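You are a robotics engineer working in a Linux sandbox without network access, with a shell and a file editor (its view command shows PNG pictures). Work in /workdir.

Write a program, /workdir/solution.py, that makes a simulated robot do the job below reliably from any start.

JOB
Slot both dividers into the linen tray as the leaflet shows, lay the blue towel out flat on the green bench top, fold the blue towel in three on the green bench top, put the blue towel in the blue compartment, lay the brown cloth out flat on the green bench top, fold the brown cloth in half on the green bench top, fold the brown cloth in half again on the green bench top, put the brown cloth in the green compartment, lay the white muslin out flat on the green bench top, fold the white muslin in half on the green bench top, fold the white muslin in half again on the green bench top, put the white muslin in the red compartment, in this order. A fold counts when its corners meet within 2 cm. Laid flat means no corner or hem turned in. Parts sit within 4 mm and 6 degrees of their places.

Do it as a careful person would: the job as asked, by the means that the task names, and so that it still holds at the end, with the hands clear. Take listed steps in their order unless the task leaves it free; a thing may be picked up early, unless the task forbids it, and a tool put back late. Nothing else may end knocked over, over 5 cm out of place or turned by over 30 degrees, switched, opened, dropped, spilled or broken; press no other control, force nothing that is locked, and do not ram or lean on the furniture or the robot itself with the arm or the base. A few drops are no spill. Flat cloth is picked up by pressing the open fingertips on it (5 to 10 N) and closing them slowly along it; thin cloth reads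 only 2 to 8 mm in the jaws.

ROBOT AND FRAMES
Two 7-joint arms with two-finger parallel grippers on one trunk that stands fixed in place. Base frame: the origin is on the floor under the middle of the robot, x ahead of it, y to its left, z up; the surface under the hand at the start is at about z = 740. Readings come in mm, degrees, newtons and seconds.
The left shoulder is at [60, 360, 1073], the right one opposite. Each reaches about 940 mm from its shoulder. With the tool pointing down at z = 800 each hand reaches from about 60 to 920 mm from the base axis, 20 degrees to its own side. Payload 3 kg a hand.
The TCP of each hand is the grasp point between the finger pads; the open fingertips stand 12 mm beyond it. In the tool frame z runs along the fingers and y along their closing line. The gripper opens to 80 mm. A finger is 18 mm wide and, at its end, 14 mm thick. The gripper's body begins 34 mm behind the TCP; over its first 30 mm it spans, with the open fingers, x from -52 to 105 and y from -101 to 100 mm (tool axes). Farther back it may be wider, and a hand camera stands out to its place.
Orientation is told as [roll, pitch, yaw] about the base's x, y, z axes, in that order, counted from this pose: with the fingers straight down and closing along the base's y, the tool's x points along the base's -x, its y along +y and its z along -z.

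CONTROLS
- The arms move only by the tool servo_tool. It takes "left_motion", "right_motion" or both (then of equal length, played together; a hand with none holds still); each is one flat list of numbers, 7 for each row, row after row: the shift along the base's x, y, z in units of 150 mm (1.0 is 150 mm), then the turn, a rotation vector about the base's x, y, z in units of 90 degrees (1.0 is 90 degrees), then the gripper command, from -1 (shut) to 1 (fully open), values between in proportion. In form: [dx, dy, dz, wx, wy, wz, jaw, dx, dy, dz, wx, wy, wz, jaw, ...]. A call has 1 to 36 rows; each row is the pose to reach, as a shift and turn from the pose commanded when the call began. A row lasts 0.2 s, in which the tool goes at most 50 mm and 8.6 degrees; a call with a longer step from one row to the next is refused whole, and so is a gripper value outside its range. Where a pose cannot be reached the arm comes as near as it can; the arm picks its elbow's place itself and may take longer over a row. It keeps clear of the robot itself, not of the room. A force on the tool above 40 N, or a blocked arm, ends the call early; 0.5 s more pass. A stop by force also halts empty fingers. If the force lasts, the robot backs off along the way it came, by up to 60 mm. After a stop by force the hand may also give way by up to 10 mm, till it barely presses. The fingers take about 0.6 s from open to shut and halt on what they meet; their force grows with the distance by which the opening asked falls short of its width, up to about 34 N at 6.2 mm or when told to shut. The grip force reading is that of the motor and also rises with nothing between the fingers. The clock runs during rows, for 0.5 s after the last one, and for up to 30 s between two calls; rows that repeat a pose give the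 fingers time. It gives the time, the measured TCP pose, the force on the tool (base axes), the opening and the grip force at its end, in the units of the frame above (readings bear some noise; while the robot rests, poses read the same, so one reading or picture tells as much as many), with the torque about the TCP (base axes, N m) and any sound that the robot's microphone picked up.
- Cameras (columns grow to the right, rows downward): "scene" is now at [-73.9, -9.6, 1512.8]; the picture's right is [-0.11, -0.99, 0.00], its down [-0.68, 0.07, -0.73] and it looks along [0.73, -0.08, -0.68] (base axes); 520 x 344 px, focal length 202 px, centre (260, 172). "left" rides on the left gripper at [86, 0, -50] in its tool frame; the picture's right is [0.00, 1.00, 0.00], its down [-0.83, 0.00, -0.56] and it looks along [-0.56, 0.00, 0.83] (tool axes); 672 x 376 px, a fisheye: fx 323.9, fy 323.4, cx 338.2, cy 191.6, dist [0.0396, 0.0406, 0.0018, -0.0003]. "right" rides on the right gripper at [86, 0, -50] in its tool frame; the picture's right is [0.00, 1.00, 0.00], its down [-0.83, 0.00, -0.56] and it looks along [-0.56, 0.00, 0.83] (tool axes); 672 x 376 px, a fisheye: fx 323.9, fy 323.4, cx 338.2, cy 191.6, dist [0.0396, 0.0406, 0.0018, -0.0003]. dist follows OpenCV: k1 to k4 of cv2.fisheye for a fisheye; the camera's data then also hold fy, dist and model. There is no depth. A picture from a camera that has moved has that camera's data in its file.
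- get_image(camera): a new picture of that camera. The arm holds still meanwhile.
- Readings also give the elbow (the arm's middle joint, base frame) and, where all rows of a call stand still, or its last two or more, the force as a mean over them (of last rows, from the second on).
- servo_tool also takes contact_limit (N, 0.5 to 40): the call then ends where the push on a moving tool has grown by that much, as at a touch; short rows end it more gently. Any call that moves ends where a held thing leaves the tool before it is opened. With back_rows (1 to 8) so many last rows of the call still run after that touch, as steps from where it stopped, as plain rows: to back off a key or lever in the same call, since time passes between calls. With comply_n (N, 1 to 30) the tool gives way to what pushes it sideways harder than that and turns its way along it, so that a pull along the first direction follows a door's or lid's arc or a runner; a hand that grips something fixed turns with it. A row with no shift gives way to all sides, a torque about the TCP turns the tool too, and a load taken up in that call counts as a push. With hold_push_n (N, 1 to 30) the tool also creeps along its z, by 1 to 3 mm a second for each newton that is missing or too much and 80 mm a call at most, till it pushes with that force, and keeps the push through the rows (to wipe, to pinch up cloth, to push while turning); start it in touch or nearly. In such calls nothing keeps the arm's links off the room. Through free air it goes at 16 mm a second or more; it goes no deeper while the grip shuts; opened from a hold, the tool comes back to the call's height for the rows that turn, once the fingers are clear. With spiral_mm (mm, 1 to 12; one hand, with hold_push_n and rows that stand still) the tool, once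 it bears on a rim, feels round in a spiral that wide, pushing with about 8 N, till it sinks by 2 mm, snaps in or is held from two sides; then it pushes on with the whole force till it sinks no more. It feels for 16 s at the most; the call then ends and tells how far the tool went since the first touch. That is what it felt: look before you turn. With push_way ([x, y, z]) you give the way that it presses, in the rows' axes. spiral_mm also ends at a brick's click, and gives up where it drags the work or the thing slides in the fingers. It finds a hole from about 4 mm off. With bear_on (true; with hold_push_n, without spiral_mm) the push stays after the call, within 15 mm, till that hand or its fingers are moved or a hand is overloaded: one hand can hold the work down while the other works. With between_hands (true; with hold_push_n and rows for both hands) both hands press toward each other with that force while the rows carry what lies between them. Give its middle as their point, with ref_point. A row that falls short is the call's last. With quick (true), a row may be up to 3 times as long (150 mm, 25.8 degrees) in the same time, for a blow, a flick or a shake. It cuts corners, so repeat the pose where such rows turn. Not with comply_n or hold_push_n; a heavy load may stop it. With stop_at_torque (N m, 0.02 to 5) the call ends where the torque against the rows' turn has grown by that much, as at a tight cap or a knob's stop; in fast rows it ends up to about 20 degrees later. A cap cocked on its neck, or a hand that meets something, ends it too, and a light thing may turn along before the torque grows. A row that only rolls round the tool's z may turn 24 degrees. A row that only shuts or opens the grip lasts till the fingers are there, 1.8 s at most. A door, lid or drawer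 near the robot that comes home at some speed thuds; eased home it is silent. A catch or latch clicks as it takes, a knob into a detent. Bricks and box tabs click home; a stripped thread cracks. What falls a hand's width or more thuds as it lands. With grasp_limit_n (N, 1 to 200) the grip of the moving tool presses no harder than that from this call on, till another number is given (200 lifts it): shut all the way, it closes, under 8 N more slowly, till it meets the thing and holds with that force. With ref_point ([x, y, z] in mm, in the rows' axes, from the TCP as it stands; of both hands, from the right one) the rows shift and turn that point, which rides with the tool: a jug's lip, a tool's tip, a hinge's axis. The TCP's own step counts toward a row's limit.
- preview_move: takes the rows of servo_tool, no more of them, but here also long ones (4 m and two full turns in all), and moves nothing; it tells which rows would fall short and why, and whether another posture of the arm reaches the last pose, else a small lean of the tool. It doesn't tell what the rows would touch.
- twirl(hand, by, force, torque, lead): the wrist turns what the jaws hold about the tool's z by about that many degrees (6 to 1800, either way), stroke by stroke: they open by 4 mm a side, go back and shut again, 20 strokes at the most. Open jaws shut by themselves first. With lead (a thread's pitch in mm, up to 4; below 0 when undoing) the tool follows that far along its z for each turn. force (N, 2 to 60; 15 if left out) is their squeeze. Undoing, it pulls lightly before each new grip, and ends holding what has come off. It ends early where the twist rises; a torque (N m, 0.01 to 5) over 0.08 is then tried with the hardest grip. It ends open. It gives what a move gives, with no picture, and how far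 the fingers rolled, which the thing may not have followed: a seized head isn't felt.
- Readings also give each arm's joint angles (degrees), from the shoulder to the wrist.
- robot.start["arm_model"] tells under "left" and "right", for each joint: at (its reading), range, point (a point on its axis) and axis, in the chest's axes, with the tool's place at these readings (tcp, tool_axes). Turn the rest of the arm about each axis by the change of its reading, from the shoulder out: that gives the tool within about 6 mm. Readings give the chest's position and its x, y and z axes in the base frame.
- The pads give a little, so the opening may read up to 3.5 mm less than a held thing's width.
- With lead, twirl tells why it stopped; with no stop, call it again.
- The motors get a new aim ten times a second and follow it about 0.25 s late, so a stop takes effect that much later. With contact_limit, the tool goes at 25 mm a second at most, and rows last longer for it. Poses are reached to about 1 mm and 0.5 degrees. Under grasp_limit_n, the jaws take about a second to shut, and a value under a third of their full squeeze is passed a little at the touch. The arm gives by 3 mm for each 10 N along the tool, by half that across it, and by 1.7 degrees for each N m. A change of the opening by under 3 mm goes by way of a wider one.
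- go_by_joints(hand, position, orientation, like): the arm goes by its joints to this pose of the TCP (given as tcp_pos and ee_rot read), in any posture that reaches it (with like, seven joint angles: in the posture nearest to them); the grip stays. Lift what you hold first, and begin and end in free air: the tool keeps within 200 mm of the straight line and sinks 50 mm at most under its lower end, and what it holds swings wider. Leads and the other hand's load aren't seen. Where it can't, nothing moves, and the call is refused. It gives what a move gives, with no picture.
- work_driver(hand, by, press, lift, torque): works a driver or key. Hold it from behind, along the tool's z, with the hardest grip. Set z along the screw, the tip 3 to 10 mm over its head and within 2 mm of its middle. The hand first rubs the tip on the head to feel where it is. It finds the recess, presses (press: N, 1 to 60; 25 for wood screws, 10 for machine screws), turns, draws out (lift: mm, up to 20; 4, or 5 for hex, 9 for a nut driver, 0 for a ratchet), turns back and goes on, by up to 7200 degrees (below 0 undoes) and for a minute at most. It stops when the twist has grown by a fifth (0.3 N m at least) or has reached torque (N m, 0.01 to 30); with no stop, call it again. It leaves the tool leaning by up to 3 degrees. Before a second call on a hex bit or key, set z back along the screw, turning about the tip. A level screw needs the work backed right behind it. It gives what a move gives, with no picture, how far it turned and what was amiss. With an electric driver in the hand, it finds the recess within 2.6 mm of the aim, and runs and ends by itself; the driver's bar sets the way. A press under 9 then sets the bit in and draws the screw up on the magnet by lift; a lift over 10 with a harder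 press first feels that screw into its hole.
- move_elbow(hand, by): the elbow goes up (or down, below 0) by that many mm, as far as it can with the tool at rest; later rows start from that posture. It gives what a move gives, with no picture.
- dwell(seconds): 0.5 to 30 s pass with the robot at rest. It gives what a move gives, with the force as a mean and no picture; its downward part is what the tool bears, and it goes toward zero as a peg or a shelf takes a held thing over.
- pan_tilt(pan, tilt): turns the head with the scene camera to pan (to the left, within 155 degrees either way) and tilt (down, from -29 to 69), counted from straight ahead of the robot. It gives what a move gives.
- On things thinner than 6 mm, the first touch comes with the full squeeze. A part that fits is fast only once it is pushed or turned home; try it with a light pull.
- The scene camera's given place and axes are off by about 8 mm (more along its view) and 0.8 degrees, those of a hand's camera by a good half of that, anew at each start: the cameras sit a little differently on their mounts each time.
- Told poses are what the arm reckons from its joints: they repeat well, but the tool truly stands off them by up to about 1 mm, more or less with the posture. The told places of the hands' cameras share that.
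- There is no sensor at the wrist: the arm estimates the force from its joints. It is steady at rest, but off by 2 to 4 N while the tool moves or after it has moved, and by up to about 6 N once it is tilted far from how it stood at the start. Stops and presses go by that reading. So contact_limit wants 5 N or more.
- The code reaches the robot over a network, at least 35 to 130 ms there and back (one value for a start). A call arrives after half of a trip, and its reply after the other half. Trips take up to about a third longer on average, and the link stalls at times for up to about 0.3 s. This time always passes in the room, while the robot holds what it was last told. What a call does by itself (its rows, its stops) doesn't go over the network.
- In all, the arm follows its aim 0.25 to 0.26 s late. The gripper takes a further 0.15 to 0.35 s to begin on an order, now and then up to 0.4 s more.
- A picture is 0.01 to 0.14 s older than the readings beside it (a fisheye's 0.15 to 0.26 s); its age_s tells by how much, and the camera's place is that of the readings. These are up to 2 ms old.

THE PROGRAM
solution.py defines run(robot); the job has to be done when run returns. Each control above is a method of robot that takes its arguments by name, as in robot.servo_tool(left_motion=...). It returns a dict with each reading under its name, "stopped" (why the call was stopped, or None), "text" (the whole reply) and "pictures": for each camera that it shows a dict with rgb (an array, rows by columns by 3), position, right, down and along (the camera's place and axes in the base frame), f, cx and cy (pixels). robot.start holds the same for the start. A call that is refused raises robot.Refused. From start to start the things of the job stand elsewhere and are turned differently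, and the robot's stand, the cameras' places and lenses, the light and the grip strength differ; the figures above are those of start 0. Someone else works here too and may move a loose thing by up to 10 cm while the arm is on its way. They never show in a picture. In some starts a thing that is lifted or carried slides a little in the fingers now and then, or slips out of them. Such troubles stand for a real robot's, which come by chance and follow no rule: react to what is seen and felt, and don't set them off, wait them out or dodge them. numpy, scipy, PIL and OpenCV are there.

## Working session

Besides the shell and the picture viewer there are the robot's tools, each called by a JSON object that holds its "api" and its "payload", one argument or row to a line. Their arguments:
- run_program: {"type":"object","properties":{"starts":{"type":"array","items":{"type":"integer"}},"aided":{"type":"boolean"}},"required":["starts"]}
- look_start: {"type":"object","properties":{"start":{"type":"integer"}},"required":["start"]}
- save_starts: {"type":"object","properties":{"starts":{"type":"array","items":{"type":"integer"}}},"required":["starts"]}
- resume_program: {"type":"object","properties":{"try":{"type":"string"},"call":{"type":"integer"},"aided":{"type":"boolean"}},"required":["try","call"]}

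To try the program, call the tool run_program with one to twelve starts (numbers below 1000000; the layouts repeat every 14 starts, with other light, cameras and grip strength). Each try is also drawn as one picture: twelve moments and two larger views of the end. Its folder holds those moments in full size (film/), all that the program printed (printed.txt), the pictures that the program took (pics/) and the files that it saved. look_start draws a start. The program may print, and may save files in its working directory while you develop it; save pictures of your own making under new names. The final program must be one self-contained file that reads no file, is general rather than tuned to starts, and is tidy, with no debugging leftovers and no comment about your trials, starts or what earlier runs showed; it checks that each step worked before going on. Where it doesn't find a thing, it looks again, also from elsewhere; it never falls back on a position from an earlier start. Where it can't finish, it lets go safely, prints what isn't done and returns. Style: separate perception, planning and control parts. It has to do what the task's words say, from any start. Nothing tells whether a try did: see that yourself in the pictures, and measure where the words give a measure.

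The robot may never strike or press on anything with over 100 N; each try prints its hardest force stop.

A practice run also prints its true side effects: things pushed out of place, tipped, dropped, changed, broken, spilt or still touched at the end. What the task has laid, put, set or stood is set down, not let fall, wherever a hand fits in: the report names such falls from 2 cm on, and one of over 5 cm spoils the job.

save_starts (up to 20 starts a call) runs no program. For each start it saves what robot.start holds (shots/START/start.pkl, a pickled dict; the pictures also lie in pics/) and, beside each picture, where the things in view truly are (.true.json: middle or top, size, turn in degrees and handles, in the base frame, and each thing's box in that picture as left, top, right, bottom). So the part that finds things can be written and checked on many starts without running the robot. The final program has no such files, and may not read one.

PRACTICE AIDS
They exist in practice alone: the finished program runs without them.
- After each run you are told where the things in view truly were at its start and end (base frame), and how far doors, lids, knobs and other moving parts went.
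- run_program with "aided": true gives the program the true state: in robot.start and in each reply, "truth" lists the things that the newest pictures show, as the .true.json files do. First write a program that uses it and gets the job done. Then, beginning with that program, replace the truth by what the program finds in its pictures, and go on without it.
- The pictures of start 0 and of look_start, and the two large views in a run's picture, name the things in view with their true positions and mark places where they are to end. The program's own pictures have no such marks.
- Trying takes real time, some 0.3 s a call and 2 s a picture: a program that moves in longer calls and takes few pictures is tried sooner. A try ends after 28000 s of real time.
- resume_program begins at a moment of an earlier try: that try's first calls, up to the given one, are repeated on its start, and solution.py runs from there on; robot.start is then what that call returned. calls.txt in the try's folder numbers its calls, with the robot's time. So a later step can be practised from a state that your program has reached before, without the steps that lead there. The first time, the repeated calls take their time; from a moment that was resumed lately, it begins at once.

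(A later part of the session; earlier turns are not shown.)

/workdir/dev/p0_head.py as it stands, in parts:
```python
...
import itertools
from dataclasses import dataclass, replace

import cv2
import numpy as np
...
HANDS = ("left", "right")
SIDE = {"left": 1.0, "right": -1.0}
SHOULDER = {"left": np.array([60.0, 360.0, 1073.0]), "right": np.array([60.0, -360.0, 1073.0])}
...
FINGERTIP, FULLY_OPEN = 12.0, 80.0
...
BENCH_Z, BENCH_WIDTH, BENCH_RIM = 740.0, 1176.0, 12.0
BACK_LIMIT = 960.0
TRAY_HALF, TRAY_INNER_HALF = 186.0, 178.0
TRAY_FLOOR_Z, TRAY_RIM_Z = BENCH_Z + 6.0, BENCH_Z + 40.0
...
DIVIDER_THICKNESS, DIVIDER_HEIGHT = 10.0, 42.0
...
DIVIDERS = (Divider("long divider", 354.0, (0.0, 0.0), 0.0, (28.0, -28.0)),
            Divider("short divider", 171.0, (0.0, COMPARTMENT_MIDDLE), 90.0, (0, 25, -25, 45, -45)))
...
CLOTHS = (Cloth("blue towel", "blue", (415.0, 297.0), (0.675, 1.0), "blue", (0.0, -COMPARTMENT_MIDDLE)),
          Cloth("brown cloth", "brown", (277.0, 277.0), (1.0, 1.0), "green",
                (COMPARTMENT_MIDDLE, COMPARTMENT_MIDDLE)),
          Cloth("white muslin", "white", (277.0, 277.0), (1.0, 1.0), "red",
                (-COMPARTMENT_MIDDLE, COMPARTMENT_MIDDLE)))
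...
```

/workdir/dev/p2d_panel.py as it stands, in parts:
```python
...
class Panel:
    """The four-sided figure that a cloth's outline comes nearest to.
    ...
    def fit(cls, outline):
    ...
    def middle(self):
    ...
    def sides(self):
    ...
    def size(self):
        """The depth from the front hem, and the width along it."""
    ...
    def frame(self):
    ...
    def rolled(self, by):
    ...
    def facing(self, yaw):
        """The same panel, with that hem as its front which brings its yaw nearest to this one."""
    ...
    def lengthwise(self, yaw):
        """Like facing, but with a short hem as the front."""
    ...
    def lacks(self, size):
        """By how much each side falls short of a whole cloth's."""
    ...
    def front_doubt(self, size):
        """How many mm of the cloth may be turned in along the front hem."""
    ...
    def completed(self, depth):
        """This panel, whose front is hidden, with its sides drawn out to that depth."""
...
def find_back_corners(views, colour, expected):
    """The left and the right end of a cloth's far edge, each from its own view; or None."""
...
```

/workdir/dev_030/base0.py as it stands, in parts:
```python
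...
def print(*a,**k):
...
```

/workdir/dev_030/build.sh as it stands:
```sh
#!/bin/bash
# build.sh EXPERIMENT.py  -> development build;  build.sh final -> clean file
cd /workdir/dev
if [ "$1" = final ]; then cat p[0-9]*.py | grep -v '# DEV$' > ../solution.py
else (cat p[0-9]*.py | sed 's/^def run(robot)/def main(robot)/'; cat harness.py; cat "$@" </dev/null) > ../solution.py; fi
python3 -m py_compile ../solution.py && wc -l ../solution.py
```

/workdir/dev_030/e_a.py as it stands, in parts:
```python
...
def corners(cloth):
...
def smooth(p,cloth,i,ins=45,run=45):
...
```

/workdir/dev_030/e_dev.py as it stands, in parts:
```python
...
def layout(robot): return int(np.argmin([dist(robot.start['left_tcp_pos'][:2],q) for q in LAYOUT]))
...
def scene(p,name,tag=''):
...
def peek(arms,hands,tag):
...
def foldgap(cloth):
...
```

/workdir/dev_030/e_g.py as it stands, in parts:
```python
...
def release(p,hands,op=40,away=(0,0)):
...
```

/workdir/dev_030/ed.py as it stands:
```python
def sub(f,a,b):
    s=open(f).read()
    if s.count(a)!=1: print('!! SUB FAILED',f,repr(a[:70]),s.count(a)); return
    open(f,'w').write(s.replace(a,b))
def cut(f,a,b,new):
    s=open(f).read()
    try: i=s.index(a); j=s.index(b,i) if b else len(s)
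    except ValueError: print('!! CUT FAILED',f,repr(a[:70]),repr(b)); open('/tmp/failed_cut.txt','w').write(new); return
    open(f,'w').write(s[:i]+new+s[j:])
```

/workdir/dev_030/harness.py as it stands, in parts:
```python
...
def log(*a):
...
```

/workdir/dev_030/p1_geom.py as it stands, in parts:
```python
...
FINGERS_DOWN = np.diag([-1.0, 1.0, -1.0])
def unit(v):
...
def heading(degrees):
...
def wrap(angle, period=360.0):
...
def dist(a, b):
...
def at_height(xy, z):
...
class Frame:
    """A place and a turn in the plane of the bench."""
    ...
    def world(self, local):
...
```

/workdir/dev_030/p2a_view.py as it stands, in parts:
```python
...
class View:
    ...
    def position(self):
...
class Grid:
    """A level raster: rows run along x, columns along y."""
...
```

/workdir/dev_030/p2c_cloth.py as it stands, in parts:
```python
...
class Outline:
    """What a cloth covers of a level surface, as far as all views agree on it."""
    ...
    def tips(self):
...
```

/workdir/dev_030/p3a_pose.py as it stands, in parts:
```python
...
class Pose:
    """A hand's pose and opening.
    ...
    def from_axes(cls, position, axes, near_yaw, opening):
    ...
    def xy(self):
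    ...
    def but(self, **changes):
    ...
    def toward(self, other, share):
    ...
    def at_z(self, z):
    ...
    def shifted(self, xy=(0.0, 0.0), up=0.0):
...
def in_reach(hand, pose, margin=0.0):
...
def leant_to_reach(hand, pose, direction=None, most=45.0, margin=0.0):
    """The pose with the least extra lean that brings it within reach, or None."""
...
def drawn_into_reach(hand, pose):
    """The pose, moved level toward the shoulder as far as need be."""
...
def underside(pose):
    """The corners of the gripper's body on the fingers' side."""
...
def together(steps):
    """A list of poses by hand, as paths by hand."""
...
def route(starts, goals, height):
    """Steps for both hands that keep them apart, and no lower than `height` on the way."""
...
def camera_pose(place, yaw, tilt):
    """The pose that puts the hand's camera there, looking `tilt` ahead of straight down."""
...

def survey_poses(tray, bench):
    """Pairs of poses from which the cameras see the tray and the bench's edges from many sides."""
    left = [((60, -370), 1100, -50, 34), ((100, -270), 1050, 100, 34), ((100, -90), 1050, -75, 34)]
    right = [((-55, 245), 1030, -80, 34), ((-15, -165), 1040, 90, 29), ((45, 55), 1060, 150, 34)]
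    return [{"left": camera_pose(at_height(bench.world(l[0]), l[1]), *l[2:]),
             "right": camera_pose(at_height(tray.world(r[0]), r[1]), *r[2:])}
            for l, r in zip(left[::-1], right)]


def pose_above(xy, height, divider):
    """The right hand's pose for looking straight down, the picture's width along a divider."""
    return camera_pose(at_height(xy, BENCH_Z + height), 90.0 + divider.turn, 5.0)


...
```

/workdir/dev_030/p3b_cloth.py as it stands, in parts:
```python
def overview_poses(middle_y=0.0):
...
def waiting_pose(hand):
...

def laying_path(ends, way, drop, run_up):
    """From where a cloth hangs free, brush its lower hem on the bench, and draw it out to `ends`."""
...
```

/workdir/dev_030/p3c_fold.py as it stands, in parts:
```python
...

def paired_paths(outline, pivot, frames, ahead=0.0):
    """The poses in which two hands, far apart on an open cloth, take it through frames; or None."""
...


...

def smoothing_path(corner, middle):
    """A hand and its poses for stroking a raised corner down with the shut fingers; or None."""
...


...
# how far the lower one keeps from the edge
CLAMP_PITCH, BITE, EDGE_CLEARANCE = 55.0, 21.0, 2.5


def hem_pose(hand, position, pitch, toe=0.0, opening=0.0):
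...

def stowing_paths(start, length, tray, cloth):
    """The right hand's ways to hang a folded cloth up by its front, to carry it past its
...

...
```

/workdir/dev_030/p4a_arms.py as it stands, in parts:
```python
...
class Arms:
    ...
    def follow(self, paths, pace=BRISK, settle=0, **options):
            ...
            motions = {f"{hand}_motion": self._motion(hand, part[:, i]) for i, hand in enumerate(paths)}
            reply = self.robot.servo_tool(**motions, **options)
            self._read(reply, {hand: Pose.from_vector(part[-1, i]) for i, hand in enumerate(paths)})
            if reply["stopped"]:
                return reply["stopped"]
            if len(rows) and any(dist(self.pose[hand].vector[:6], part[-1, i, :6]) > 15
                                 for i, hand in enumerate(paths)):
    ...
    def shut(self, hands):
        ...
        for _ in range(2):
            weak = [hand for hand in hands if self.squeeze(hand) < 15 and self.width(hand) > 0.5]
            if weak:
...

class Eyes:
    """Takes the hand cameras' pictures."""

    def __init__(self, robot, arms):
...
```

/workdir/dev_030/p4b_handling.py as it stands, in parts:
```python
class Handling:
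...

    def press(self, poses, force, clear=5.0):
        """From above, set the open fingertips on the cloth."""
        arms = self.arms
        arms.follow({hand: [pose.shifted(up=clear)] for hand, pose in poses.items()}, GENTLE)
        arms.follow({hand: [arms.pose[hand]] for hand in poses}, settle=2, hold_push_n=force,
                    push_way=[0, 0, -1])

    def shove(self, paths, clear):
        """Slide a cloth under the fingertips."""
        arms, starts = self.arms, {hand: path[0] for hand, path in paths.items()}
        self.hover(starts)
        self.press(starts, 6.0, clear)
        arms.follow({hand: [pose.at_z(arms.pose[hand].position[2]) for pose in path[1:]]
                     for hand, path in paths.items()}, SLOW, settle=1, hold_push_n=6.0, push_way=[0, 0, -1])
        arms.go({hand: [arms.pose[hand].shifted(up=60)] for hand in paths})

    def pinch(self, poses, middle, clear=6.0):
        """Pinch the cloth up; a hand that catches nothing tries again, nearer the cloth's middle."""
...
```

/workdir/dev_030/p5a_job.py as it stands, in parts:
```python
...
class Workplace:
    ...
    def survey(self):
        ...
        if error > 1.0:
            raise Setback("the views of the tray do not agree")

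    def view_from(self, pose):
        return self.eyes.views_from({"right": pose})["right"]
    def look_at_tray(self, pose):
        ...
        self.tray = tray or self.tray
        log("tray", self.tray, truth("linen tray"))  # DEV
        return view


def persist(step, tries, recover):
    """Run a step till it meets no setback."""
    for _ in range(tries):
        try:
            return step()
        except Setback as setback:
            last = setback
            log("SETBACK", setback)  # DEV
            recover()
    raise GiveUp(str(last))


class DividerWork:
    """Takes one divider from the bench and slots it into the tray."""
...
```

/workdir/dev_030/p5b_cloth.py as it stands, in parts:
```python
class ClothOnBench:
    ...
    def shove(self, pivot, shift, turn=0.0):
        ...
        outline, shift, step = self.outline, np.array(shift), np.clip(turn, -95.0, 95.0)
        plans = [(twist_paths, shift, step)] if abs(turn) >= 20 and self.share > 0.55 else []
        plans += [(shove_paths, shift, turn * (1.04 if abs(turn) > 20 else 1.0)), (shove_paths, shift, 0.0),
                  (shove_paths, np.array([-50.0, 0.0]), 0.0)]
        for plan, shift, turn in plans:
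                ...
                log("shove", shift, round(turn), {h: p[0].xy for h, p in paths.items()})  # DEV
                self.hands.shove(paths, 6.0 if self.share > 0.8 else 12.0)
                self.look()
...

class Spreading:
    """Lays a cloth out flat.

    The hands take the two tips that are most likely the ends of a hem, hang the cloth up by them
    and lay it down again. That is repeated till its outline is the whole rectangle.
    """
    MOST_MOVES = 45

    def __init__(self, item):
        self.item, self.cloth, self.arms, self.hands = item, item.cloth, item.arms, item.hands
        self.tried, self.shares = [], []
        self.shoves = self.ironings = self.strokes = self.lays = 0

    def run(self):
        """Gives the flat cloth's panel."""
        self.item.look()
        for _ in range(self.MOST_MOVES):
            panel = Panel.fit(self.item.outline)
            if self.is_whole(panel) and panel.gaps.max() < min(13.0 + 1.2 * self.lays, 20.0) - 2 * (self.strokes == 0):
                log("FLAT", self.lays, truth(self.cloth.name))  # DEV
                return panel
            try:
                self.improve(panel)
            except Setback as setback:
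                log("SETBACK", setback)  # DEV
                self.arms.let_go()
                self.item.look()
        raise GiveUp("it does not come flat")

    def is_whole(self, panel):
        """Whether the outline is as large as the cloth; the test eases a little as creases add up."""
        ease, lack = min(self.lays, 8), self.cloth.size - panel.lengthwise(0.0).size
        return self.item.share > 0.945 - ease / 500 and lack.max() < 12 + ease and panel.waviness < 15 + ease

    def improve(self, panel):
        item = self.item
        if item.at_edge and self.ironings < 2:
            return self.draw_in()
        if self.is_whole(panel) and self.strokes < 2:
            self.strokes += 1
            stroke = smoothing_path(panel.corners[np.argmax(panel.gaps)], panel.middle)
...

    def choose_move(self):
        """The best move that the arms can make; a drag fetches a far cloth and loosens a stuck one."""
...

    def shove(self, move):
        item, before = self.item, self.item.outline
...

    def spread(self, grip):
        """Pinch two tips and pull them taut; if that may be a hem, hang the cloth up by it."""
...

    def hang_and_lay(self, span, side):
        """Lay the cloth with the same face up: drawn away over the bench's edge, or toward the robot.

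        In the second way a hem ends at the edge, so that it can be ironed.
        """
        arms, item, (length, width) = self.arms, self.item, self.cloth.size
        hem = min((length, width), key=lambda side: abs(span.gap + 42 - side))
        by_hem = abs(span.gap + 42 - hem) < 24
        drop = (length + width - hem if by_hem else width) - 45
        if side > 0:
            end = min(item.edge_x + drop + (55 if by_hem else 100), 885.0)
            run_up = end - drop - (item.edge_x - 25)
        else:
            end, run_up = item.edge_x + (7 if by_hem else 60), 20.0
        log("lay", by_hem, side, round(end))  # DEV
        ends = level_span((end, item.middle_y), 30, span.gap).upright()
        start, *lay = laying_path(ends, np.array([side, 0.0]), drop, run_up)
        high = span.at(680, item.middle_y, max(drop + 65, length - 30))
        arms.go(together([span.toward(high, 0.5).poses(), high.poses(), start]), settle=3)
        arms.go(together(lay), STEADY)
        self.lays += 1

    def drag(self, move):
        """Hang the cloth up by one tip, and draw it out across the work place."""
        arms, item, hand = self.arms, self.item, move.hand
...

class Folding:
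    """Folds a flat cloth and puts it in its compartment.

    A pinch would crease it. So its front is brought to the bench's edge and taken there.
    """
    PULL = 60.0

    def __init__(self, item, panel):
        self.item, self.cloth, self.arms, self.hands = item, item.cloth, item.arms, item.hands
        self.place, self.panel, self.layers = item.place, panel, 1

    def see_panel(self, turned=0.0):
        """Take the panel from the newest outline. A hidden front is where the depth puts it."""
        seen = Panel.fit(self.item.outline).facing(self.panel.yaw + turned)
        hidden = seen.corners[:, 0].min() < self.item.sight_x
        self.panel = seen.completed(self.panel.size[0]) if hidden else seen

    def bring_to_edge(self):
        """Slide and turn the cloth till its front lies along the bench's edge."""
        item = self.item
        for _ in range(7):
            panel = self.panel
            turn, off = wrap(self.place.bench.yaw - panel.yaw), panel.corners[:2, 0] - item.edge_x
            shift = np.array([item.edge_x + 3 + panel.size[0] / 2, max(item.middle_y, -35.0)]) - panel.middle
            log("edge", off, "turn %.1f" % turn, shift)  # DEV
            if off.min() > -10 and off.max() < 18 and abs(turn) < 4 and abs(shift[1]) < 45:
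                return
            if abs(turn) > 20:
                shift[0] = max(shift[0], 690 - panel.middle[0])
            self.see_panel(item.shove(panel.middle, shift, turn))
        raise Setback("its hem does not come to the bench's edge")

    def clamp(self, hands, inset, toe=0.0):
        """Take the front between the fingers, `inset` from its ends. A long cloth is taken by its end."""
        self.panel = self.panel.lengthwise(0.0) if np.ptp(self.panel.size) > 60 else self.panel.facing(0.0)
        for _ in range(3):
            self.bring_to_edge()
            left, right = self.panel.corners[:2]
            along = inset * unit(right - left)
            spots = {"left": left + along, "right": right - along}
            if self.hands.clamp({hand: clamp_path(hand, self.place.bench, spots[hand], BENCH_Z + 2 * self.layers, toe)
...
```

```bash
cd /workdir/dev; cat > /tmp/e2.py <<'EOF'
from ed import *
cut('p3a_pose.py','def survey_poses(','def pose_above(','''def survey_poses(tray, bench):
    """Pairs of poses from which the cameras see the tray and the bench's edges from many sides."""
    left = [((100, -90), 1050, -75, 34), ((100, -270), 1050, 100, 34), ((60, -370), 1100, -50, 34),
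            ((120, -170), 910, -90, 20), ((-120, -170), 910, -90, 20)]
    right = [((-55, 245), 1030, -80, 34), ((-15, -165), 1040, 90, 29), ((45, 55), 1060, 150, 34),
             ((-95, 230), 920, 90, 20), ((-335, 230), 910, 90, 20)]
    return [{"left": camera_pose(at_height(bench.world(l[0]), l[1]), *l[2:]),
             "right": camera_pose(at_height(tray.world(r[0]), r[1]), *r[2:])}
            for l, r in zip(left, right)]


''')
cut('p3b_cloth.py','def laying_path(',None,'''def laying_path(ends, way, drop, run_up, pitch=0.0):
    """From where a cloth hangs free, brush its lower hem on the bench, and draw it out to `ends`.

    The hands come down last, leaning ahead by `pitch`, so that the leading hem is not dragged under.
    """
    marks = [(drop + run_up + 15, drop + 47, 0.0)]
    marks += [((drop + run_up) * share, 12 + max((drop - 12) * share ** 0.9, 42), min(1.5 - 1.5 * share, 1) * pitch)
              for share in np.linspace(1, 0, 7)]
    return [{hand: reaching(hand, end.shifted(-behind * way).at_z(BENCH_Z + height).but(lean=lean * way))
             for hand, end in ends.items()} for behind, height, lean in marks + [(0.0, 30.0, pitch)]]
''')
cut('p3c_fold.py','def paired_paths(','def smoothing_path(','''def sliding_path(hand, spot, yaw, frames):
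    """A hand's poses with its shut fingertips on a spot that rides with the frames; or None."""
    poses = [Pose(at_height(frame.world(spot), BENCH_Z + FINGERTIP), yaw + frame.yaw, opening=6.0) for frame in frames]
    far = leant_to_reach(hand, max(poses, key=lambda pose: dist(pose.xy, SHOULDER[hand][:2])), most=17.5, margin=4.0)
    if far is None or min(pose.xy[0] for pose in poses) < 552:
        return None
    return [pose.but(lean=far.lean).at_z(BENCH_Z + fingertip_depth(far)) for pose in poses]


def paired_paths(outline, pivot, frames, ahead=0.0):
    """The poses in which two hands, far apart on an open cloth, take it through frames; or None."""
    options = itertools.product((150, 135, 120, 105, 92), (0, -20, 20, -40, -60), (0, -20, 20), (0, -15, 15))
    for radius, dx, dy, skew in sorted(options, key=lambda o: np.abs(o[1:]).sum() - o[0]):
        turn = 90.0 - frames[-1].yaw / 2 + skew
        spots = {hand: outline.middle + [ahead + dx, dy] + SIDE[hand] * radius * heading(turn) for hand in HANDS}
        if outline.grid.at(outline.depth, list(spots.values())).min() > 24:
            paths = {hand: sliding_path(hand, spot - pivot, turn - 90.0 - 90.0 * SIDE[hand], frames)
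                     for hand, spot in spots.items()}
            if all(paths.values()):
                return paths
    return None


def twist_paths(outline, pivot, shift, turn):
    return paired_paths(outline, pivot, slide_frames(outline, pivot, shift, turn))


def ironing_paths(outline, out, back, turn):
    """Two hands' poses for sliding a cloth by `out`, over the bench's edge, and then to `back`.

    What is turned in falls open there, and the edge smooths it as it comes back.
    """
    frames = [Frame(outline.middle, 0.0)] + [Frame(outline.middle + shift, turn) for shift in (out, back)]
    return paired_paths(outline, outline.middle, frames, np.ptp(outline.rim[:, 0]) / 8)


''')
cut('p3c_fold.py','def stowing_paths(',None,'''def stowing_paths(start, length, aside, tray, cloth, turn_over):
    """The right hand's ways to hang a folded cloth up by its front, to carry it past its
    compartment, and to draw it in over the far wall, so that its layers trail evenly.

    The cloth's middle is `aside` to the left of the fingers.
    """
    def pose(xy, z, pitch, yaw):
        poses = (Pose(at_height(xy - [back, 0.0], z), yaw, (steeper, 0.0), 0.0)
                 for back in np.arange(0.0, 300.0, 5.0) for steeper in np.arange(pitch, 66.0, 2.5))
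        return next(pose for pose in poses if in_reach("right", pose, 2.0))

    yaw = -90.0 if turn_over else 90.0
    wall = tray.world((TRAY_INNER_HALF if cloth.place[0] >= 0 else -DIVIDER_THICKNESS / 2, cloth.place[1]))
    room, top = 2 * dist(wall, tray.world(cloth.place)), TRAY_FLOOR_Z + DIVIDER_HEIGHT
    hanging, end = top + length + 26, min((room + length) / 2, room - 24)
    lift = [pose(start + [0.1 * length, 0], BENCH_Z + 0.5 * length, 45, 90.0),
            pose(start + [0.55 * length, 0], hanging, 25, 90.0)]
    marks = ((-12, hanging, 35), (-12, top + length - 32, 35), (0.25 * length, top + 0.72 * length - 22, 40),
             (0.55 * length, top + 0.36 * length - 10, 32), (0.85 * length, top + 6, 16), (end, top - 15, 5))
    lay = [pose(wall - short * heading(tray.yaw) - [0.0, aside * yaw / 90], z, pitch, yaw) for short, z, pitch in marks]
    return lift, [lift[-1].toward(lay[0], 0.7).shifted((-70.0, 0.0)), lay[0]], lay[1:]
''')
sub('p4a_arms.py','self.squeeze(hand) < 15','self.squeeze(hand) < 19')
sub('p4a_arms.py','''            reply = self.robot.servo_tool(**motions, **options)
''','''            try:
                reply = self.robot.servo_tool(**motions, **options)
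            except self.robot.Refused as refusal:
                return f"a move was refused: {refusal}"
''')
cut('p4b_handling.py','    def press(','    def pinch(','''    def press(self, poses, force, clear=5.0):
        """From above, set the fingertips on the cloth."""
        arms = self.arms
        arms.follow({hand: [pose.shifted(up=clear)] for hand, pose in poses.items()}, GENTLE)
        arms.follow({hand: [arms.pose[hand]] for hand in poses}, settle=round(clear / 2), hold_push_n=force,
                    push_way=[0, 0, -1])

    def shove(self, paths, clear):
        """Slide a cloth under the fingertips."""
        arms, starts = self.arms, {hand: path[0] for hand, path in paths.items()}
        self.hover(starts)
        self.press(starts, 6.0, clear)
        arms.follow({hand: [pose.at_z(arms.pose[hand].position[2]) for pose in path[1:]]
                     for hand, path in paths.items()}, SLOW, settle=1, hold_push_n=6.0, push_way=[0, 0, -1])
        arms.go({hand: [drawn_into_reach(hand, arms.pose[hand].shifted(up=60))] for hand in paths})

''')
cut('p5a_job.py','def persist(','class DividerWork','''def persist(step, tries, recover):
    """Run a step till it meets no setback; the last try's setback is passed on."""
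    for _ in range(tries - 1):
        try:
            return step()
        except Setback as setback:
            log("SETBACK", setback)  # DEV
            recover()
    return step()


''')
EOF
PYTHONPATH=. python3 /tmp/e2.py; grep -n "setback" p5a_job.py | head
```

```text
54:    """Run a step till it meets no setback; the last try's setback is passed on."""
58:        except Setback as setback:
59:            log("SETBACK", setback)  # DEV
```

```bash
cd /workdir/dev; cat > /tmp/e3.py <<'EOF'
from ed import *
sub('p3c_fold.py','pose(start + [0.55 * length, 0], hanging, 25, 90.0)]','pose(start + [0.55 * length, 0], hanging, 5, 90.0)]')
sub('p3c_fold.py','[lift[-1].toward(lay[0], 0.7).shifted((-70.0, 0.0)), lay[0]]','[pose(np.array([680.0, lay[0].xy[1]]), hanging, 5, yaw), lay[0]]')
sub('p5b_cloth.py','''        plans = [(twist_paths, shift, step)] if abs(turn) >= 20 and self.share > 0.55 else []
''','''        plans = [(twist_paths, shift, step)] if abs(turn) >= 20 and self.share > 0.55 else []
        plans += [(shove_paths, shift, 0.0)] if plans and np.linalg.norm(shift) > 40 else []
''')
sub('p5b_cloth.py','6.0 if self.share > 0.8 else 12.0','6.0 if self.share > 0.8 else 11.0')
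cut('p5b_cloth.py','class Spreading:','    def choose_move(','''class Spreading:
    """Lays a cloth out flat.

    The hands take the two tips that are most likely the ends of a hem, hang the cloth up by them
    and lay it down again. A hem that is still turned in is then ironed over the bench's edge.
    That is repeated till the cloth's outline is the whole rectangle.
    """
    MOST_MOVES = 45

    def __init__(self, item):
        self.item, self.cloth, self.arms, self.hands = item, item.cloth, item.arms, item.hands
        self.tried, self.shares, self.ironed = [], [], []
        self.shoves = self.draws = self.strokes = self.lays = 0

    @property
    def ease(self):
        """The mm by which the tests are eased as creases add up."""
        return min(self.lays, 8) / 2

    def run(self):
        """Gives the flat cloth's panel."""
        self.item.look()
        for _ in range(self.MOST_MOVES):
            panel = Panel.fit(self.item.outline)
            if self.is_whole(panel) and panel.gaps.max() < 13.5 + self.ease:
                log("FLAT", self.lays, truth(self.cloth.name))  # DEV
                return panel
            try:
                self.improve(panel)
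            except Setback as setback:
                log("SETBACK", setback)  # DEV
                self.arms.let_go()
                self.item.look()
        raise GiveUp("it does not come flat")

    def is_whole(self, panel):
        return (self.item.share > 0.945 - self.ease / 250 and panel.lacks(self.cloth.size).max() < 14 + self.ease
                and panel.waviness < 14 + self.ease)

    def improve(self, panel):
        item, doubtful = self.item, self.doubtful_hem(panel)
        if item.at_edge and self.draws < 2:
            return self.draw_in(panel)
        if self.is_whole(panel) and self.strokes < 1:
            self.strokes += 1
            stroke = smoothing_path(panel.corners[np.argmax(panel.gaps)], panel.middle)
            if stroke:
                log("ACT stroke", panel.corners[np.argmax(panel.gaps)])  # DEV
                self.hands.smooth(*stroke)
                return item.look()
        if doubtful:
            return self.iron(doubtful)
        move = self.choose_move()
        if isinstance(move, Shove):
            return self.offer(move)
        taken = [move.tip] if isinstance(move, Drag) else move.tips.values()
        self.tried.append([tip.xy for tip in taken])
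        self.shares = [] if isinstance(move, Drag) else self.shares + [item.share]
        self.ironed, self.shoves, self.draws, self.strokes = [], 0, 0, 0
        self.drag(move) if isinstance(move, Drag) else self.spread(move)
        return item.look()

    def is_ironed(self, panel):
        """Whether the panel's front hem has been over the bench's edge since the last pinch."""
        return any(abs(wrap(panel.yaw - yaw)) < 45 for yaw in self.ironed)

    def doubtful_hem(self, panel):
        """For a nearly open cloth, the panel whose front is the next hem to iron; else None."""
        if self.item.share < 0.76 or panel.waviness > 24:
            return None
        hems = [hem for hem in map(panel.rolled, range(4))
                if hem.front_doubt(self.cloth.size) > 14 + self.ease and not self.is_ironed(hem)]
        return max(hems, key=lambda hem: hem.front_doubt(self.cloth.size) - abs(hem.yaw) / 12, default=None)

    def shove(self, shift, turn):
        """Shove the cloth, and carry along what is known of its tips and hems. Gives the turn made."""
        item, before = self.item, self.item.outline.middle
        turn = item.shove(before, shift, turn)
        self.tried = [Frame(item.outline.middle, turn).world(np.array(places) - before) for places in self.tried]
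        self.ironed = [yaw + turn for yaw in self.ironed]
        return turn

    def offer(self, move):
        """Make the shove that brings a pair of tips before the hands."""
        nearest = self.item.outline.rim[:, 0].min() + move.shift[0]
        self.shoves += 1
        self.draws = 2 if self.shove(move.shift, move.turn) == 0 and nearest < self.item.sight_x else 1

    def inward_shift(self):
        """The shift after which the whole cloth, opened to its depth, would lie on the bench."""
        item = self.item
        near, far = item.outline.rim[:, 0].min(), item.outline.rim[:, 0].max()
        depth = min(side for side in self.cloth.size if side > min(far - near - 12, self.cloth.size[0] - 1))
        return np.array([min(item.edge_x + 45 + depth, BACK_LIMIT) - far, 0.0])

    def draw_in(self, panel):
        """Bring the cloth's front back from the bench's edge; an open cloth is ironed on the way."""
        self.draws += 1
        if self.item.share > 0.7 and abs(panel.yaw) < 20 and not self.is_ironed(panel):
            return self.iron(panel)
        room = BACK_LIMIT - self.item.outline.rim[:, 0].max()
        if room > 8:
            self.shove(np.array([min(max(self.inward_shift()[0], 40.0), room), 0.0]), 0.0)

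    def iron(self, hem):
        """Turn the cloth till this panel's front faces the robot, and slide that over the bench's edge."""
        item, doubt, yaw = self.item, hem.front_doubt(self.cloth.size), hem.yaw
        log("ACT iron", round(yaw), "doubt", round(doubt))  # DEV
        self.ironed.append(yaw)
        for _ in range(4):
            if abs(yaw) > 20:
                turn = self.shove(np.array([705.0, item.middle_y]) - item.outline.middle, -yaw)
                yaw = Panel.fit(item.outline).facing(yaw + turn).yaw
        outline = item.outline
        near, depth = outline.rim[:, 0].min(), np.ptp(outline.rim[:, 0])
        overhang = min(max(doubt + 55, 80.0), 0.42 * depth) if not item.at_edge else 65.0
        aside = np.array([0.0, item.middle_y - outline.middle[1]])
        paths = ironing_paths(outline, aside + [item.edge_x - overhang - near, 0.0], aside + self.inward_shift(), -yaw)
        if paths:
            self.hands.shove(paths, 6.0)
            self.tried = [np.array(places) + aside + self.inward_shift() for places in self.tried]
            item.look()
        else: log("no ironing path")  # DEV

''')
cut('p5b_cloth.py','    def shove(self, move):','    def spread(','')
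cut('p5b_cloth.py','    def hang_and_lay(','    def drag(','''    def hang_and_lay(self, span, side):
        """Lay the cloth with the same face up: drawn away over the bench's edge, or toward the robot.

        The less of it was open, the farther from the edge the hands let go of it.
        """
        arms, item, (length, width) = self.arms, self.item, self.cloth.size
        hem = min((length, width), key=lambda side: abs(span.gap + 42 - side))
        by_hem = abs(span.gap + 42 - hem) < 24
        drop = (length + width - hem if by_hem else width) - 45
        if side > 0:
            end = min(item.edge_x + drop + (70 if by_hem else 100), 885.0)
            run_up, self.ironed = end - drop - (item.edge_x - 25), [0.0]
        else:
            end = max(min(item.edge_x + 30 + min(300 * (1 - item.share), 100), 900 - drop), item.edge_x + 7)
            run_up = np.clip(910 - end - drop, 20.0, 60.0)
        log("lay", by_hem, side, round(end))  # DEV
        ends = level_span((end, item.middle_y), 30, span.gap).upright()
        start, *lay = laying_path(ends, np.array([side, 0.0]), drop, run_up, 25.0)
        high = span.at(680, item.middle_y, max(drop + 65, length - 30))
        arms.go(together([span.toward(high, 0.5).poses(), high.poses(), start]), settle=3)
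        arms.go(together(lay), STEADY)
        self.lays += 1

''')
cut('p5b_cloth.py','class Folding:',None,'''class Folding:
    """Folds a flat cloth and puts it in its compartment.

    A pinch would crease it. So its front is brought to the bench's edge and taken there.
    `panel` is the cloth with the hem that is to be taken next as its front.
    """
    PULL = 60.0

    def __init__(self, item, panel):
        self.item, self.cloth, self.arms, self.hands = item, item.cloth, item.arms, item.hands
        self.place, self.layers = item.place, 1
        self.panel = panel.lengthwise(0.0) if np.ptp(self.cloth.size) > 0 else panel
        self.size = np.array(self.cloth.size)

    def run(self):
        for share in self.cloth.folds:
            persist(lambda: self.lay_over(share), 3, self.recover)
            self.check_fold(share)
        persist(self.stow, 3, self.recover)

    def recover(self):
        """Let go after a setback; the step can be tried again if the cloth still lies as it did."""
        self.arms.let_go()
        self.item.look()
        self.see_panel()
        if np.abs(self.panel.size - self.size).max() > 20 or self.panel.gaps[2:].max() > 20:
            raise Setback("it has come out of shape")

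    def see_panel(self, turned=0.0):
        """Take the panel from the newest outline. A hidden front is where the depth puts it."""
        seen = Panel.fit(self.item.outline).facing(self.panel.yaw + turned)
        hidden = seen.corners[:, 0].min() < self.item.sight_x and seen.size[0] > self.size[0] - 70
        self.panel = seen.completed(self.size[0] - 3) if hidden else seen

    def bring_to_edge(self):
        """Slide and turn the cloth till its front lies along the bench's edge."""
        item = self.item
        for _ in range(7):
            panel = self.panel
            turn, off = wrap(self.place.bench.yaw - panel.yaw), panel.corners[:2, 0] - item.edge_x
            shift = np.array([item.edge_x + 3 + panel.size[0] / 2, max(item.middle_y, -35.0)]) - panel.middle
            log("edge", off, "turn %.1f" % turn, shift)  # DEV
            if off.min() > -10 and off.max() < 18 and abs(turn) < 4 and abs(shift[1]) < 45:
                return
            if abs(turn) > 20 and item.share > 0.55:
                shift[0] = max(shift[0], 690 - panel.middle[0])
            elif abs(turn) > 20:
                shift[0] += 0.5 * (np.linalg.norm(panel.size) - panel.size[0])
            self.see_panel(item.shove(panel.middle, shift, turn))
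        raise Setback("its hem does not come to the bench's edge")

    def clamp(self, hands, inset, toe=0.0):
        """Take the front between the fingers, `inset` from its ends."""
        self.bring_to_edge()
        left, right = self.panel.corners[:2]
        along = inset * unit(right - left)
        spots = {"left": left + along, "right": right - along}
        if not self.hands.clamp({hand: clamp_path(hand, self.place.bench, spots[hand], BENCH_Z + 2 * self.layers, toe)
                                 for hand in hands}):
            raise Setback("the fingers missed its hem")
        scene(self.place, self.cloth.name, "clamped")  # DEV

    def lay_over(self, share):
        """Carry the front over that share of the cloth's depth."""
        arms, (depth, width) = self.arms, self.size
        inset, toe = (17.0, 0.0) if width > 200 else (14.0, 14.0)
        self.clamp(HANDS, inset, toe)
        hem = {hand: arms.pose[hand].xy - [self.PULL, 0.0] for hand in HANDS}
        arms.go({hand: [hem_pose(hand, at_height(xy, BENCH_Z + 8), CLAMP_PITCH + 10, toe)]
                 for hand, xy in hem.items()}, SLOW)
        arms.go({hand: raising_path(hand, xy, share, depth, toe) for hand, xy in hem.items()}, GENTLE, 2)
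        front = (hem["left"] + hem["right"]) / 2 + [FINGERTIP - BITE, 0.0]
        expected = front + [[depth, width / 2], [depth, -width / 2]]
        back = find_back_corners([self.place.eyes.view(hand) for hand in HANDS], self.cloth.colour, expected)
        log("back", expected.mean(axis=0), None if back is None else back.round(1).tolist(), truth(self.cloth.name))  # DEV
        back = expected if back is None else back
        goal = front + share * (back.mean(axis=0) - front)
        half = dist(hem["left"], hem["right"]) / 2 * unit(back[0] - back[1])
        arms.go({hand: lowering_path(hand, goal + SIDE[hand] * half, toe) for hand in HANDS}, (20.0, 8.0))
        peek(arms, HANDS, "over")  # DEV
        self.hands.release(HANDS, 44.0)

    def check_fold(self, share):
        """See that the fold is neat. After a fold in half, the right side becomes the front."""
        panel = Panel.fit(self.item.look()).facing(self.panel.yaw)
        errors = panel.sides - [self.size[1], self.size[0] * (1 - share / 2)] * 2
        log("FOLDED", share, "off", errors, panel.gaps, foldgap(self.cloth))  # DEV
        if np.abs(errors).max() > 30 or panel.gaps.max() > 30:
            raise Setback("the fold is not neat")
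        self.panel = panel.rolled(-1) if share == 1 else panel
        self.size, self.layers = self.panel.size, self.layers + 1 if self.cloth.folds[0] < 1 else 2 * self.layers

    def stow(self):
        """Hang the folded cloth up by its open side, and lay it in its compartment.

        A single layer at the bottom would be dragged under, so such a cloth is turned over.
        """
        place, arms, (length, width) = self.place, self.arms, self.size
        turn_over = self.layers % 2 == 1
        inset = width / 2 if turn_over else STOW_INSET
        place.look_at_compartment(self.cloth)
        self.clamp(["right"], inset)
        lift, carry, lay = stowing_paths(arms.pose["right"].xy, length, width / 2 - inset, place.tray, self.cloth, turn_over)
        arms.go({"right": lift}, GENTLE)
        arms.go({"right": carry}, STEADY, settle=3)
        scene(self.place, self.cloth.name, "hanging")  # DEV
        arms.go({"right": lay}, GENTLE)
        peek(arms, ["right"], "laid")  # DEV
        self.hands.release(["right"], 22.0, (-3.0, 0.0))
        place.look_at_compartment(self.cloth)
        log("STOWED", truth(self.cloth.name), place.tray.world(self.cloth.place), foldgap(self.cloth))  # DEV


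def put_away(place, cloth):
    """Lay one cloth out flat, fold it and put it in its compartment."""
    for other, x in zip(CLOTHS[1:], (885.0, 640.0)):
        if CLOTHS.index(other) > CLOTHS.index(cloth):
            persist(lambda: ClothOnBench(place, other).set_aside(x), 3, place.arms.let_go)
    item = ClothOnBench(place, cloth)
    persist(lambda: Folding(item, Spreading(item).run()).run(), 4, place.arms.let_go)


def run(robot):
    place = Workplace(robot)
    steps = [("find the tray and the bench", lambda: persist(place.survey, 3, place.arms.let_go))]
    steps += [(f"slot in the {divider.name}", DividerWork(place, divider).run) for divider in DIVIDERS]
    steps += [(f"lay out, fold and put away the {cloth.name}", partial(put_away, place, cloth)) for cloth in CLOTHS]
    for done, (name, step) in enumerate(steps):
        try:
            step()
        except (Setback, GiveUp) as trouble:
            print(f"Could not {name}: {trouble}.")
            print("Not done:", "; ".join(name for name, _ in steps[done:]))
            break
    else:
        print("The dividers are in their slots, and the three cloths lie folded in their compartments.")
    place.arms.withdraw()
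''')
sub('p0_head.py','from dataclasses import dataclass, replace\n','from dataclasses import dataclass, replace\nfrom functools import partial\n')
sub('p4a_arms.py','''

class Eyes:''','''
    def withdraw(self):
        """Let go, and take both hands clear of the bench."""
        self.let_go()
        goals = {hand: waiting_pose(hand) for hand in HANDS}
        self.follow(together(route(dict(self.pose), goals, BENCH_Z + 150)), FAST)


class Eyes:''')
sub('p5a_job.py','''        log("tray", self.tray, truth("linen tray"))  # DEV
        return view
''','''        log("tray", self.tray, truth("linen tray"))  # DEV
        return view

    def look_at_compartment(self, cloth):
        return self.look_at_tray(pose_above(self.tray.world((0, cloth.place[1] * 0.6)), 300, DIVIDERS[0]))
''')
sub('p5a_job.py','''            raise Setback("the views of the tray do not agree")
''','''            raise Setback("the views of the tray do not agree")
        self.arms.travel({"left": waiting_pose("left")})
''')
sub('p3c_fold.py','CLAMP_PITCH, BITE, EDGE_CLEARANCE = 55.0, 21.0, 2.5\n','CLAMP_PITCH, BITE, EDGE_CLEARANCE = 55.0, 21.0, 2.5\nSTOW_INSET = 52.0\n')
EOF
PYTHONPATH=. python3 /tmp/e3.py
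cat > e_m.py <<'EOF'
class TimeUp(BaseException): pass
CAP=900
_main=main
def main(robot):
    global STOW_INSET
    n=layout(robot); log('LAYOUT',n); STOW_INSET=(68.,52.,38.)[n%3]
    look=ClothOnBench.look
    def capped(self):
        if _S['t']>CAP: raise TimeUp()
        return look(self)
    ClothOnBench.look=capped
    try: _main(robot)
    except TimeUp: log('TIMEUP')
EOF
./build.sh e_dev.py e_m.py; ls ../sim; sed -n 1,200p ../sim/fake.py | grep -n "^def \|^class \|    def "; ls ../sim/*.py
```

```text
2216 ../solution.py
fake.py
t0.py
t1.py
t2.py
t3.py
world.py
7:def tinted(t,level): return np.array([(BENCH[0]+4)/(BENCH[1]+4)*np.exp(t[0]),1,(BENCH[2]+4)/(BENCH[1]+4)*np.exp(t[1])])*(level+4)-4
10:class Refused(Exception): pass
11:class Fake:
13:    def __init__(s,w,name,colour):
16:    def force(s,h):
19:    def truth(s):
23:    def read(s,stopped):
29:    def preview_move(s,**k): return dict(text='')
30:    def servo_tool(s,quick=False,contact_limit=None,hold_push_n=None,push_way=None,**k):
34:        def tick():
72:    def carry(s,dt):
95:    def snap(s): s.film.append((s.w.V.copy(),[(s.w.d.geom_xpos[g]*1e3,s.w.d.geom_xmat[g].reshape(3,3).copy(),s.w.m.geom_size[g]*1e3) for g in range(s.w.m.ngeom) if s.w.m.geom_contype[g]==2]))
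96:    def get_image(s,camera):
100:        def px(P):
105:def paint(im,V,tri,px,eye,col,wire=False,boxes=()):
113:def sheet(path,rows,tri,size=190,span=520,elev=50):
122:def crumple(w,seed):
130:def program(*extra,logfile=None):
136:def workplace(G,fake,out=sys.stdout):
139:    def truth(name,key=None):
../sim/fake.py
../sim/t0.py
../sim/t1.py
../sim/t2.py
../sim/t3.py
../sim/world.py
```

```bash
cd /workdir/sim; cat t3.py; sed -n 128,150p fake.py
```

```text
from fake import *
import traceback
G=program('e_dev.py','e_j.py'); blue=sys.argv[1]=='b'; cloth=G['CLOTHS'][0 if blue else 1]
w=World(size=(.29,.41) if blue else (.27,.27),young=5e4,solver='CG'); w.set(w.rest+[-10,-100,0]); f=Fake(w,cloth.name,cloth.colour); f.LAYERS=True; p=workplace(G,f)
c=G['ClothOnBench'](p,cloth); p.look_at_tray=lambda q:None
if sys.argv[2]=='u':
    crumple(w,int(sys.argv[3])); w.set(w.V+[50,100,0]); G['Spreading'].MOST_MOVES=9
    try: G['Spreading'](c).run()
    except G['GiveUp'] as e: print(e)
else:
    G['Handling'].clamp=lambda s,P,f=G['Handling'].clamp:f(s,P) or True
    q=G['Panel'].fit(c.look()).lengthwise(0); F=G['Folding'](c,q)
    for s in cloth.folds[:1]:
        try: F.fold(s)
        except G['Setback'] as e: print(e)
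    F.stow()
        w.step(.04)
    w.step(.8); V=w.V.copy(); V[:,:2]+=[730,0]-V[:,:2].mean(0); w.set(V)
def program(*extra,logfile=None):
    import glob
    G={'__name__':'prog'}
    if not hasattr(program,'n'): program.n=0
    for f in sorted(glob.glob('/workdir/dev/p[0-9]*.py'))+['/workdir/dev/'+e for e in extra]: exec(compile(open(f).read(),f,'exec'),G)
    return G
def workplace(G,fake,out=sys.stdout):
    np.set_printoptions(precision=1,suppress=True,linewidth=220)
    G['log']=lambda *a:print(f'[{fake.w.d.time:4.0f}]',*a,file=out,flush=True)
    def truth(name,key=None):
        t=fake.truth()[0]
        return np.array(t[key]) if key else (np.array(t['own_corners']).astype(int).tolist(),float(t['lies_open']),t['top_z'])
    G['truth']=truth; p=G['Workplace'](fake); p.tray=G['Frame'](np.array([756.,-575]),0.); p.bench=G['Frame'](np.array([540.,393]),0.)
    for c in p.eyes.cameras.values(): c.bench_chroma=np.log(BENCH+4)[::2]-np.log(BENCH+4)[1]
    return p
if __name__=='__main__':
    rows=[]
    for young in (1e4,5e4,2e5):
        r=[]
        for seed in range(5): w=World(young=young); crumple(w,seed); r.append((w.V.copy(),())); print(young,Fake(w,'','blue').truth()[0]['lies_open'],w.V[:,2].max().round(),end='; ')
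        rows.append(r)
```

```bash
cd /workdir/dev; cat > smoke.py <<'EOF'
# kinematic smoke test: no physics, the cloth is a polygon that follows the plans
import glob,sys,numpy as np,cv2,time
from scipy.spatial.transform import Rotation as R
G={'__name__':'prog'}
for f in sorted(glob.glob('/workdir/dev/p[0-9]*.py'))+['/workdir/dev/e_dev.py']: exec(compile(open(f).read(),f,'exec'),G)
globals().update({k:v for k,v in G.items() if k!='__name__'})
np.set_printoptions(precision=0,suppress=True,linewidth=200); V='-v' in sys.argv
G['log']=lambda *a:V and print(*[str(x)[:70] for x in a]); G['truth']=lambda *a:None; G['label']=lambda *a:None; G['scene']=lambda *a:None; G['foldgap']=lambda *a:None
class K:
    class Refused(Exception): pass
    def __init__(s): s.p={h:np.array([500,200*SIDE[h],1000.]) for h in HANDS}; s.r={h:R.identity() for h in HANDS}; s.w={h:80. for h in HANDS}; s.start=s.read(); s.t=0
    def read(s):
        d=dict(stopped=None,text='')
        for h in HANDS: d.update({h+'_tcp_pos':s.p[h].copy(),h+'_ee_rot':s.r[h].as_euler('xyz',degrees=True),h+'_grip_width':s.w[h],h+'_finger_force':30,h+'_ft_force':[0,0,6]})
        return d
    def preview_move(s,**k): return dict(text='')
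    def servo_tool(s,quick=False,**k):
        rows={h:np.reshape(k[h+'_motion'],(-1,7)) for h in HANDS if h+'_motion' in k}
        if 'contact_limit' in k: rows={h:m[:len(m)//2+1] for h,m in rows.items()}
        for h,m in rows.items():
            P=np.vstack([[0]*3,m[:,:3]*150]); Q=R.from_rotvec(np.vstack([[0]*3,m[:,3:6]*90]),degrees=True); f=3 if quick else 1
            assert np.linalg.norm(np.diff(P,axis=0),axis=1).max()<=50*f and np.degrees((Q[1:]*Q[:-1].inv()).magnitude()).max()<=8.6*f and len(m)<=36,'row too long'
            for p,q in zip(P[1:],Q[1:]):
                pose=Pose.from_axes(s.p[h]+p,(q*s.r[h]).as_matrix()@FINGERS_DOWN,0,0)
                if not in_reach(h,pose,-8): print('OUT OF REACH',h,pose.vector,[f.name for f in __import__('traceback').extract_stack()[-5:-2]]); break
                if underside(pose)[:,2].min()<743 and underside(pose)[np.argmin(underside(pose)[:,2]),0]>528: print('BODY LOW',h,pose.vector); break
            s.p[h]=s.p[h]+P[-1]; s.r[h]=Q[-1]*s.r[h]; s.w[h]=max(40*(m[-1,6]+1),2)
        s.t+=len(m)*.2+.6; return s.read()
S={}
def look(self):
    g=Grid(500,1000,-500,560,2.); m=np.zeros(g.xy.shape[:2],np.uint8); cv2.fillPoly(m,[np.round((S['P']-g.first)/2)[:,::-1].astype(np.int32)],1); m=(m>0)&(g.xy[...,0]>self.sight_x-4)
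    self.arms.travel(overview_poses(self.middle_y)); self.outline=Outline(g,m,[m*1.,m*1.],m*100.+1); return self.outline
ClothOnBench.look=look
_sh=Handling.shove
def shove(s,paths,clear):
    _sh(s,paths,clear); p=list(paths.values())[0]; S['P']=Frame(p[-1].xy,p[-1].yaw-p[0].yaw).world(S['P']-p[0].xy)
Handling.shove=shove
_lo=Folding.lay_over
def lay_over(s,share):
    _lo(s,share); P=S['P']; x=P[:,0]; P[:,0]=np.where(x<x.mean(),x+share/2*np.ptp(x),x)-60
Folding.lay_over=lay_over; G['find_back_corners']=lambda *a:None; Eyes.view=lambda *a:None; Workplace.look_at_tray=lambda s,p:s.arms.travel({'right':drawn_into_reach('right',p)})
if 'lies_neatly' in G: G['lies_neatly']=lambda *a:True
def box(w,h,xy,yaw): return Frame(np.array(xy,float),yaw).world(np.array([(-1,1),(-1,-1),(1,-1),(1,1)])*[w/2,h/2])
for off in (0,100,-50):
  for c in CLOTHS:
    k=K(); p=Workplace(k); p.tray=Frame(np.array([760.,-575+off]),1.); p.bench=Frame(np.array([540.,393+off]),0.); item=ClothOnBench(p,c)
    for cut in (30,110):
        S['P']=box(c.size[1]-cut,c.size[0],(730,item.middle_y),3); Spreading.MOST_MOVES=5
        try: Spreading(item).run()
        except GiveUp: pass
    t=k.t; S['P']=box(c.size[1]-2,c.size[0]-2,(730,item.middle_y),3); Folding(item,Spreading(item).run()).run(); p.arms.withdraw(); print(off,c.name,'ok',round(k.t-t))
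EOF
time python3 smoke.py 2>&1 | tail -40
```

```text
OUT OF REACH left [ 729.   80. 1148.    0.  -16.   -0.    0.] ['look', 'travel', 'go']
OUT OF REACH left [ 729.   80. 1148.    0.  -16.    0.    0.] ['look', 'travel', 'go']
OUT OF REACH left [ 729.   80. 1148.    0.  -16.   -0.    0.] ['look', 'travel', 'go']
OUT OF REACH left [ 729.   80. 1148.    0.  -16.   -0.    0.] ['look', 'travel', 'go']
OUT OF REACH left [ 729.   80. 1148.    0.  -16.    0.    0.] ['look', 'travel', 'go']
OUT OF REACH left [ 729.   80. 1148.    0.  -16.    0.    0.] ['look', 'travel', 'go']
OUT OF REACH left [ 729.   80. 1148.    0.  -16.   -0.    0.] ['look', 'travel', 'go']
OUT OF REACH left [ 729.   80. 1148.    0.  -16.    0.    0.] ['look', 'travel', 'go']
OUT OF REACH left [ 729.   80. 1148.    0.  -16.    0.    0.] ['look', 'travel', 'go']
OUT OF REACH left [ 729.   80. 1148.    0.  -16.    0.    0.] ['look', 'travel', 'go']
OUT OF REACH left [ 729.   80. 1148.    0.  -16.    0.    0.] ['<lambda>', 'travel', 'go']
OUT OF REACH left [ 729.   80. 1148.    0.  -16.    0.    0.] ['look', 'travel', 'go']
OUT OF REACH left [ 729.   80. 1148.    0.  -16.    0.    0.] ['look', 'travel', 'go']
-50 brown cloth ok 142
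OUT OF REACH left [ 729.   80. 1148.    0.  -16.    0.    0.] ['look', 'travel', 'go']
OUT OF REACH left [ 729.   80. 1148.   -0.  -16.   -0.    0.] ['look', 'travel', 'go']
OUT OF REACH left [ 729.   80. 1148.   -0.  -16.   -0.    0.] ['look', 'travel', 'go']
OUT OF REACH left [ 729.   80. 1148.    0.  -16.   -0.    0.] ['look', 'travel', 'go']
OUT OF REACH left [ 729.   80. 1148.   -0.  -16.   -0.    0.] ['look', 'travel', 'go']
OUT OF REACH left [ 729.   80. 1148.    0.  -16.   -0.    0.] ['look', 'travel', 'go']
OUT OF REACH left [ 729.   80. 1148.    0.  -16.   -0.    0.] ['look', 'travel', 'go']
OUT OF REACH left [ 729.   80. 1148.    0.  -16.   -0.    0.] ['look', 'travel', 'go']
OUT OF REACH left [ 729.   80. 1148.    0.  -16.   -0.    0.] ['look', 'travel', 'go']
OUT OF REACH left [ 729.   80. 1148.   -0.  -16.    0.    0.] ['look', 'travel', 'go']
OUT OF REACH left [ 729.   80. 1148.    0.  -16.    0.    0.] ['look', 'travel', 'go']
OUT OF REACH left [ 729.   80. 1148.    0.  -16.   -0.    0.] ['look', 'travel', 'go']
OUT OF REACH left [ 729.   80. 1148.    0.  -16.   -0.    0.] ['look', 'travel', 'go']
OUT OF REACH left [ 729.   80. 1148.    0.  -16.    0.    0.] ['look', 'travel', 'go']
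OUT OF REACH left [ 729.   80. 1148.    0.  -16.   -0.    0.] ['look', 'travel', 'go']
OUT OF REACH left [ 729.   80. 1148.    0.  -16.   -0.    0.] ['look', 'travel', 'go']
OUT OF REACH left [ 729.   80. 1148.    0.  -16.    0.    0.] ['look', 'travel', 'go']
OUT OF REACH left [ 729.   80. 1148.    0.  -16.    0.    0.] ['look', 'travel', 'go']
OUT OF REACH left [ 729.   80. 1148.    0.  -16.   -0.    0.] ['look', 'travel', 'go']
OUT OF REACH left [ 729.   80. 1148.    0.  -16.    0.    0.] ['look', 'travel', 'go']
OUT OF REACH left [ 729.   80. 1148.    0.  -16.    0.    0.] ['look', 'travel', 'go']
OUT OF REACH left [ 729.   80. 1148.    0.  -16.    0.    0.] ['look', 'travel', 'go']
OUT OF REACH left [ 729.   80. 1148.    0.  -16.    0.    0.] ['<lambda>', 'travel', 'go']
OUT OF REACH left [ 729.   80. 1148.    0.  -16.    0.    0.] ['look', 'travel', 'go']
OUT OF REACH left [ 729.   80. 1148.    0.  -16.    0.    0.] ['look', 'travel', 'go']
-50 white muslin ok 142
real	0m11.473s
user	0m11.007s
sys	0m0.423s
```

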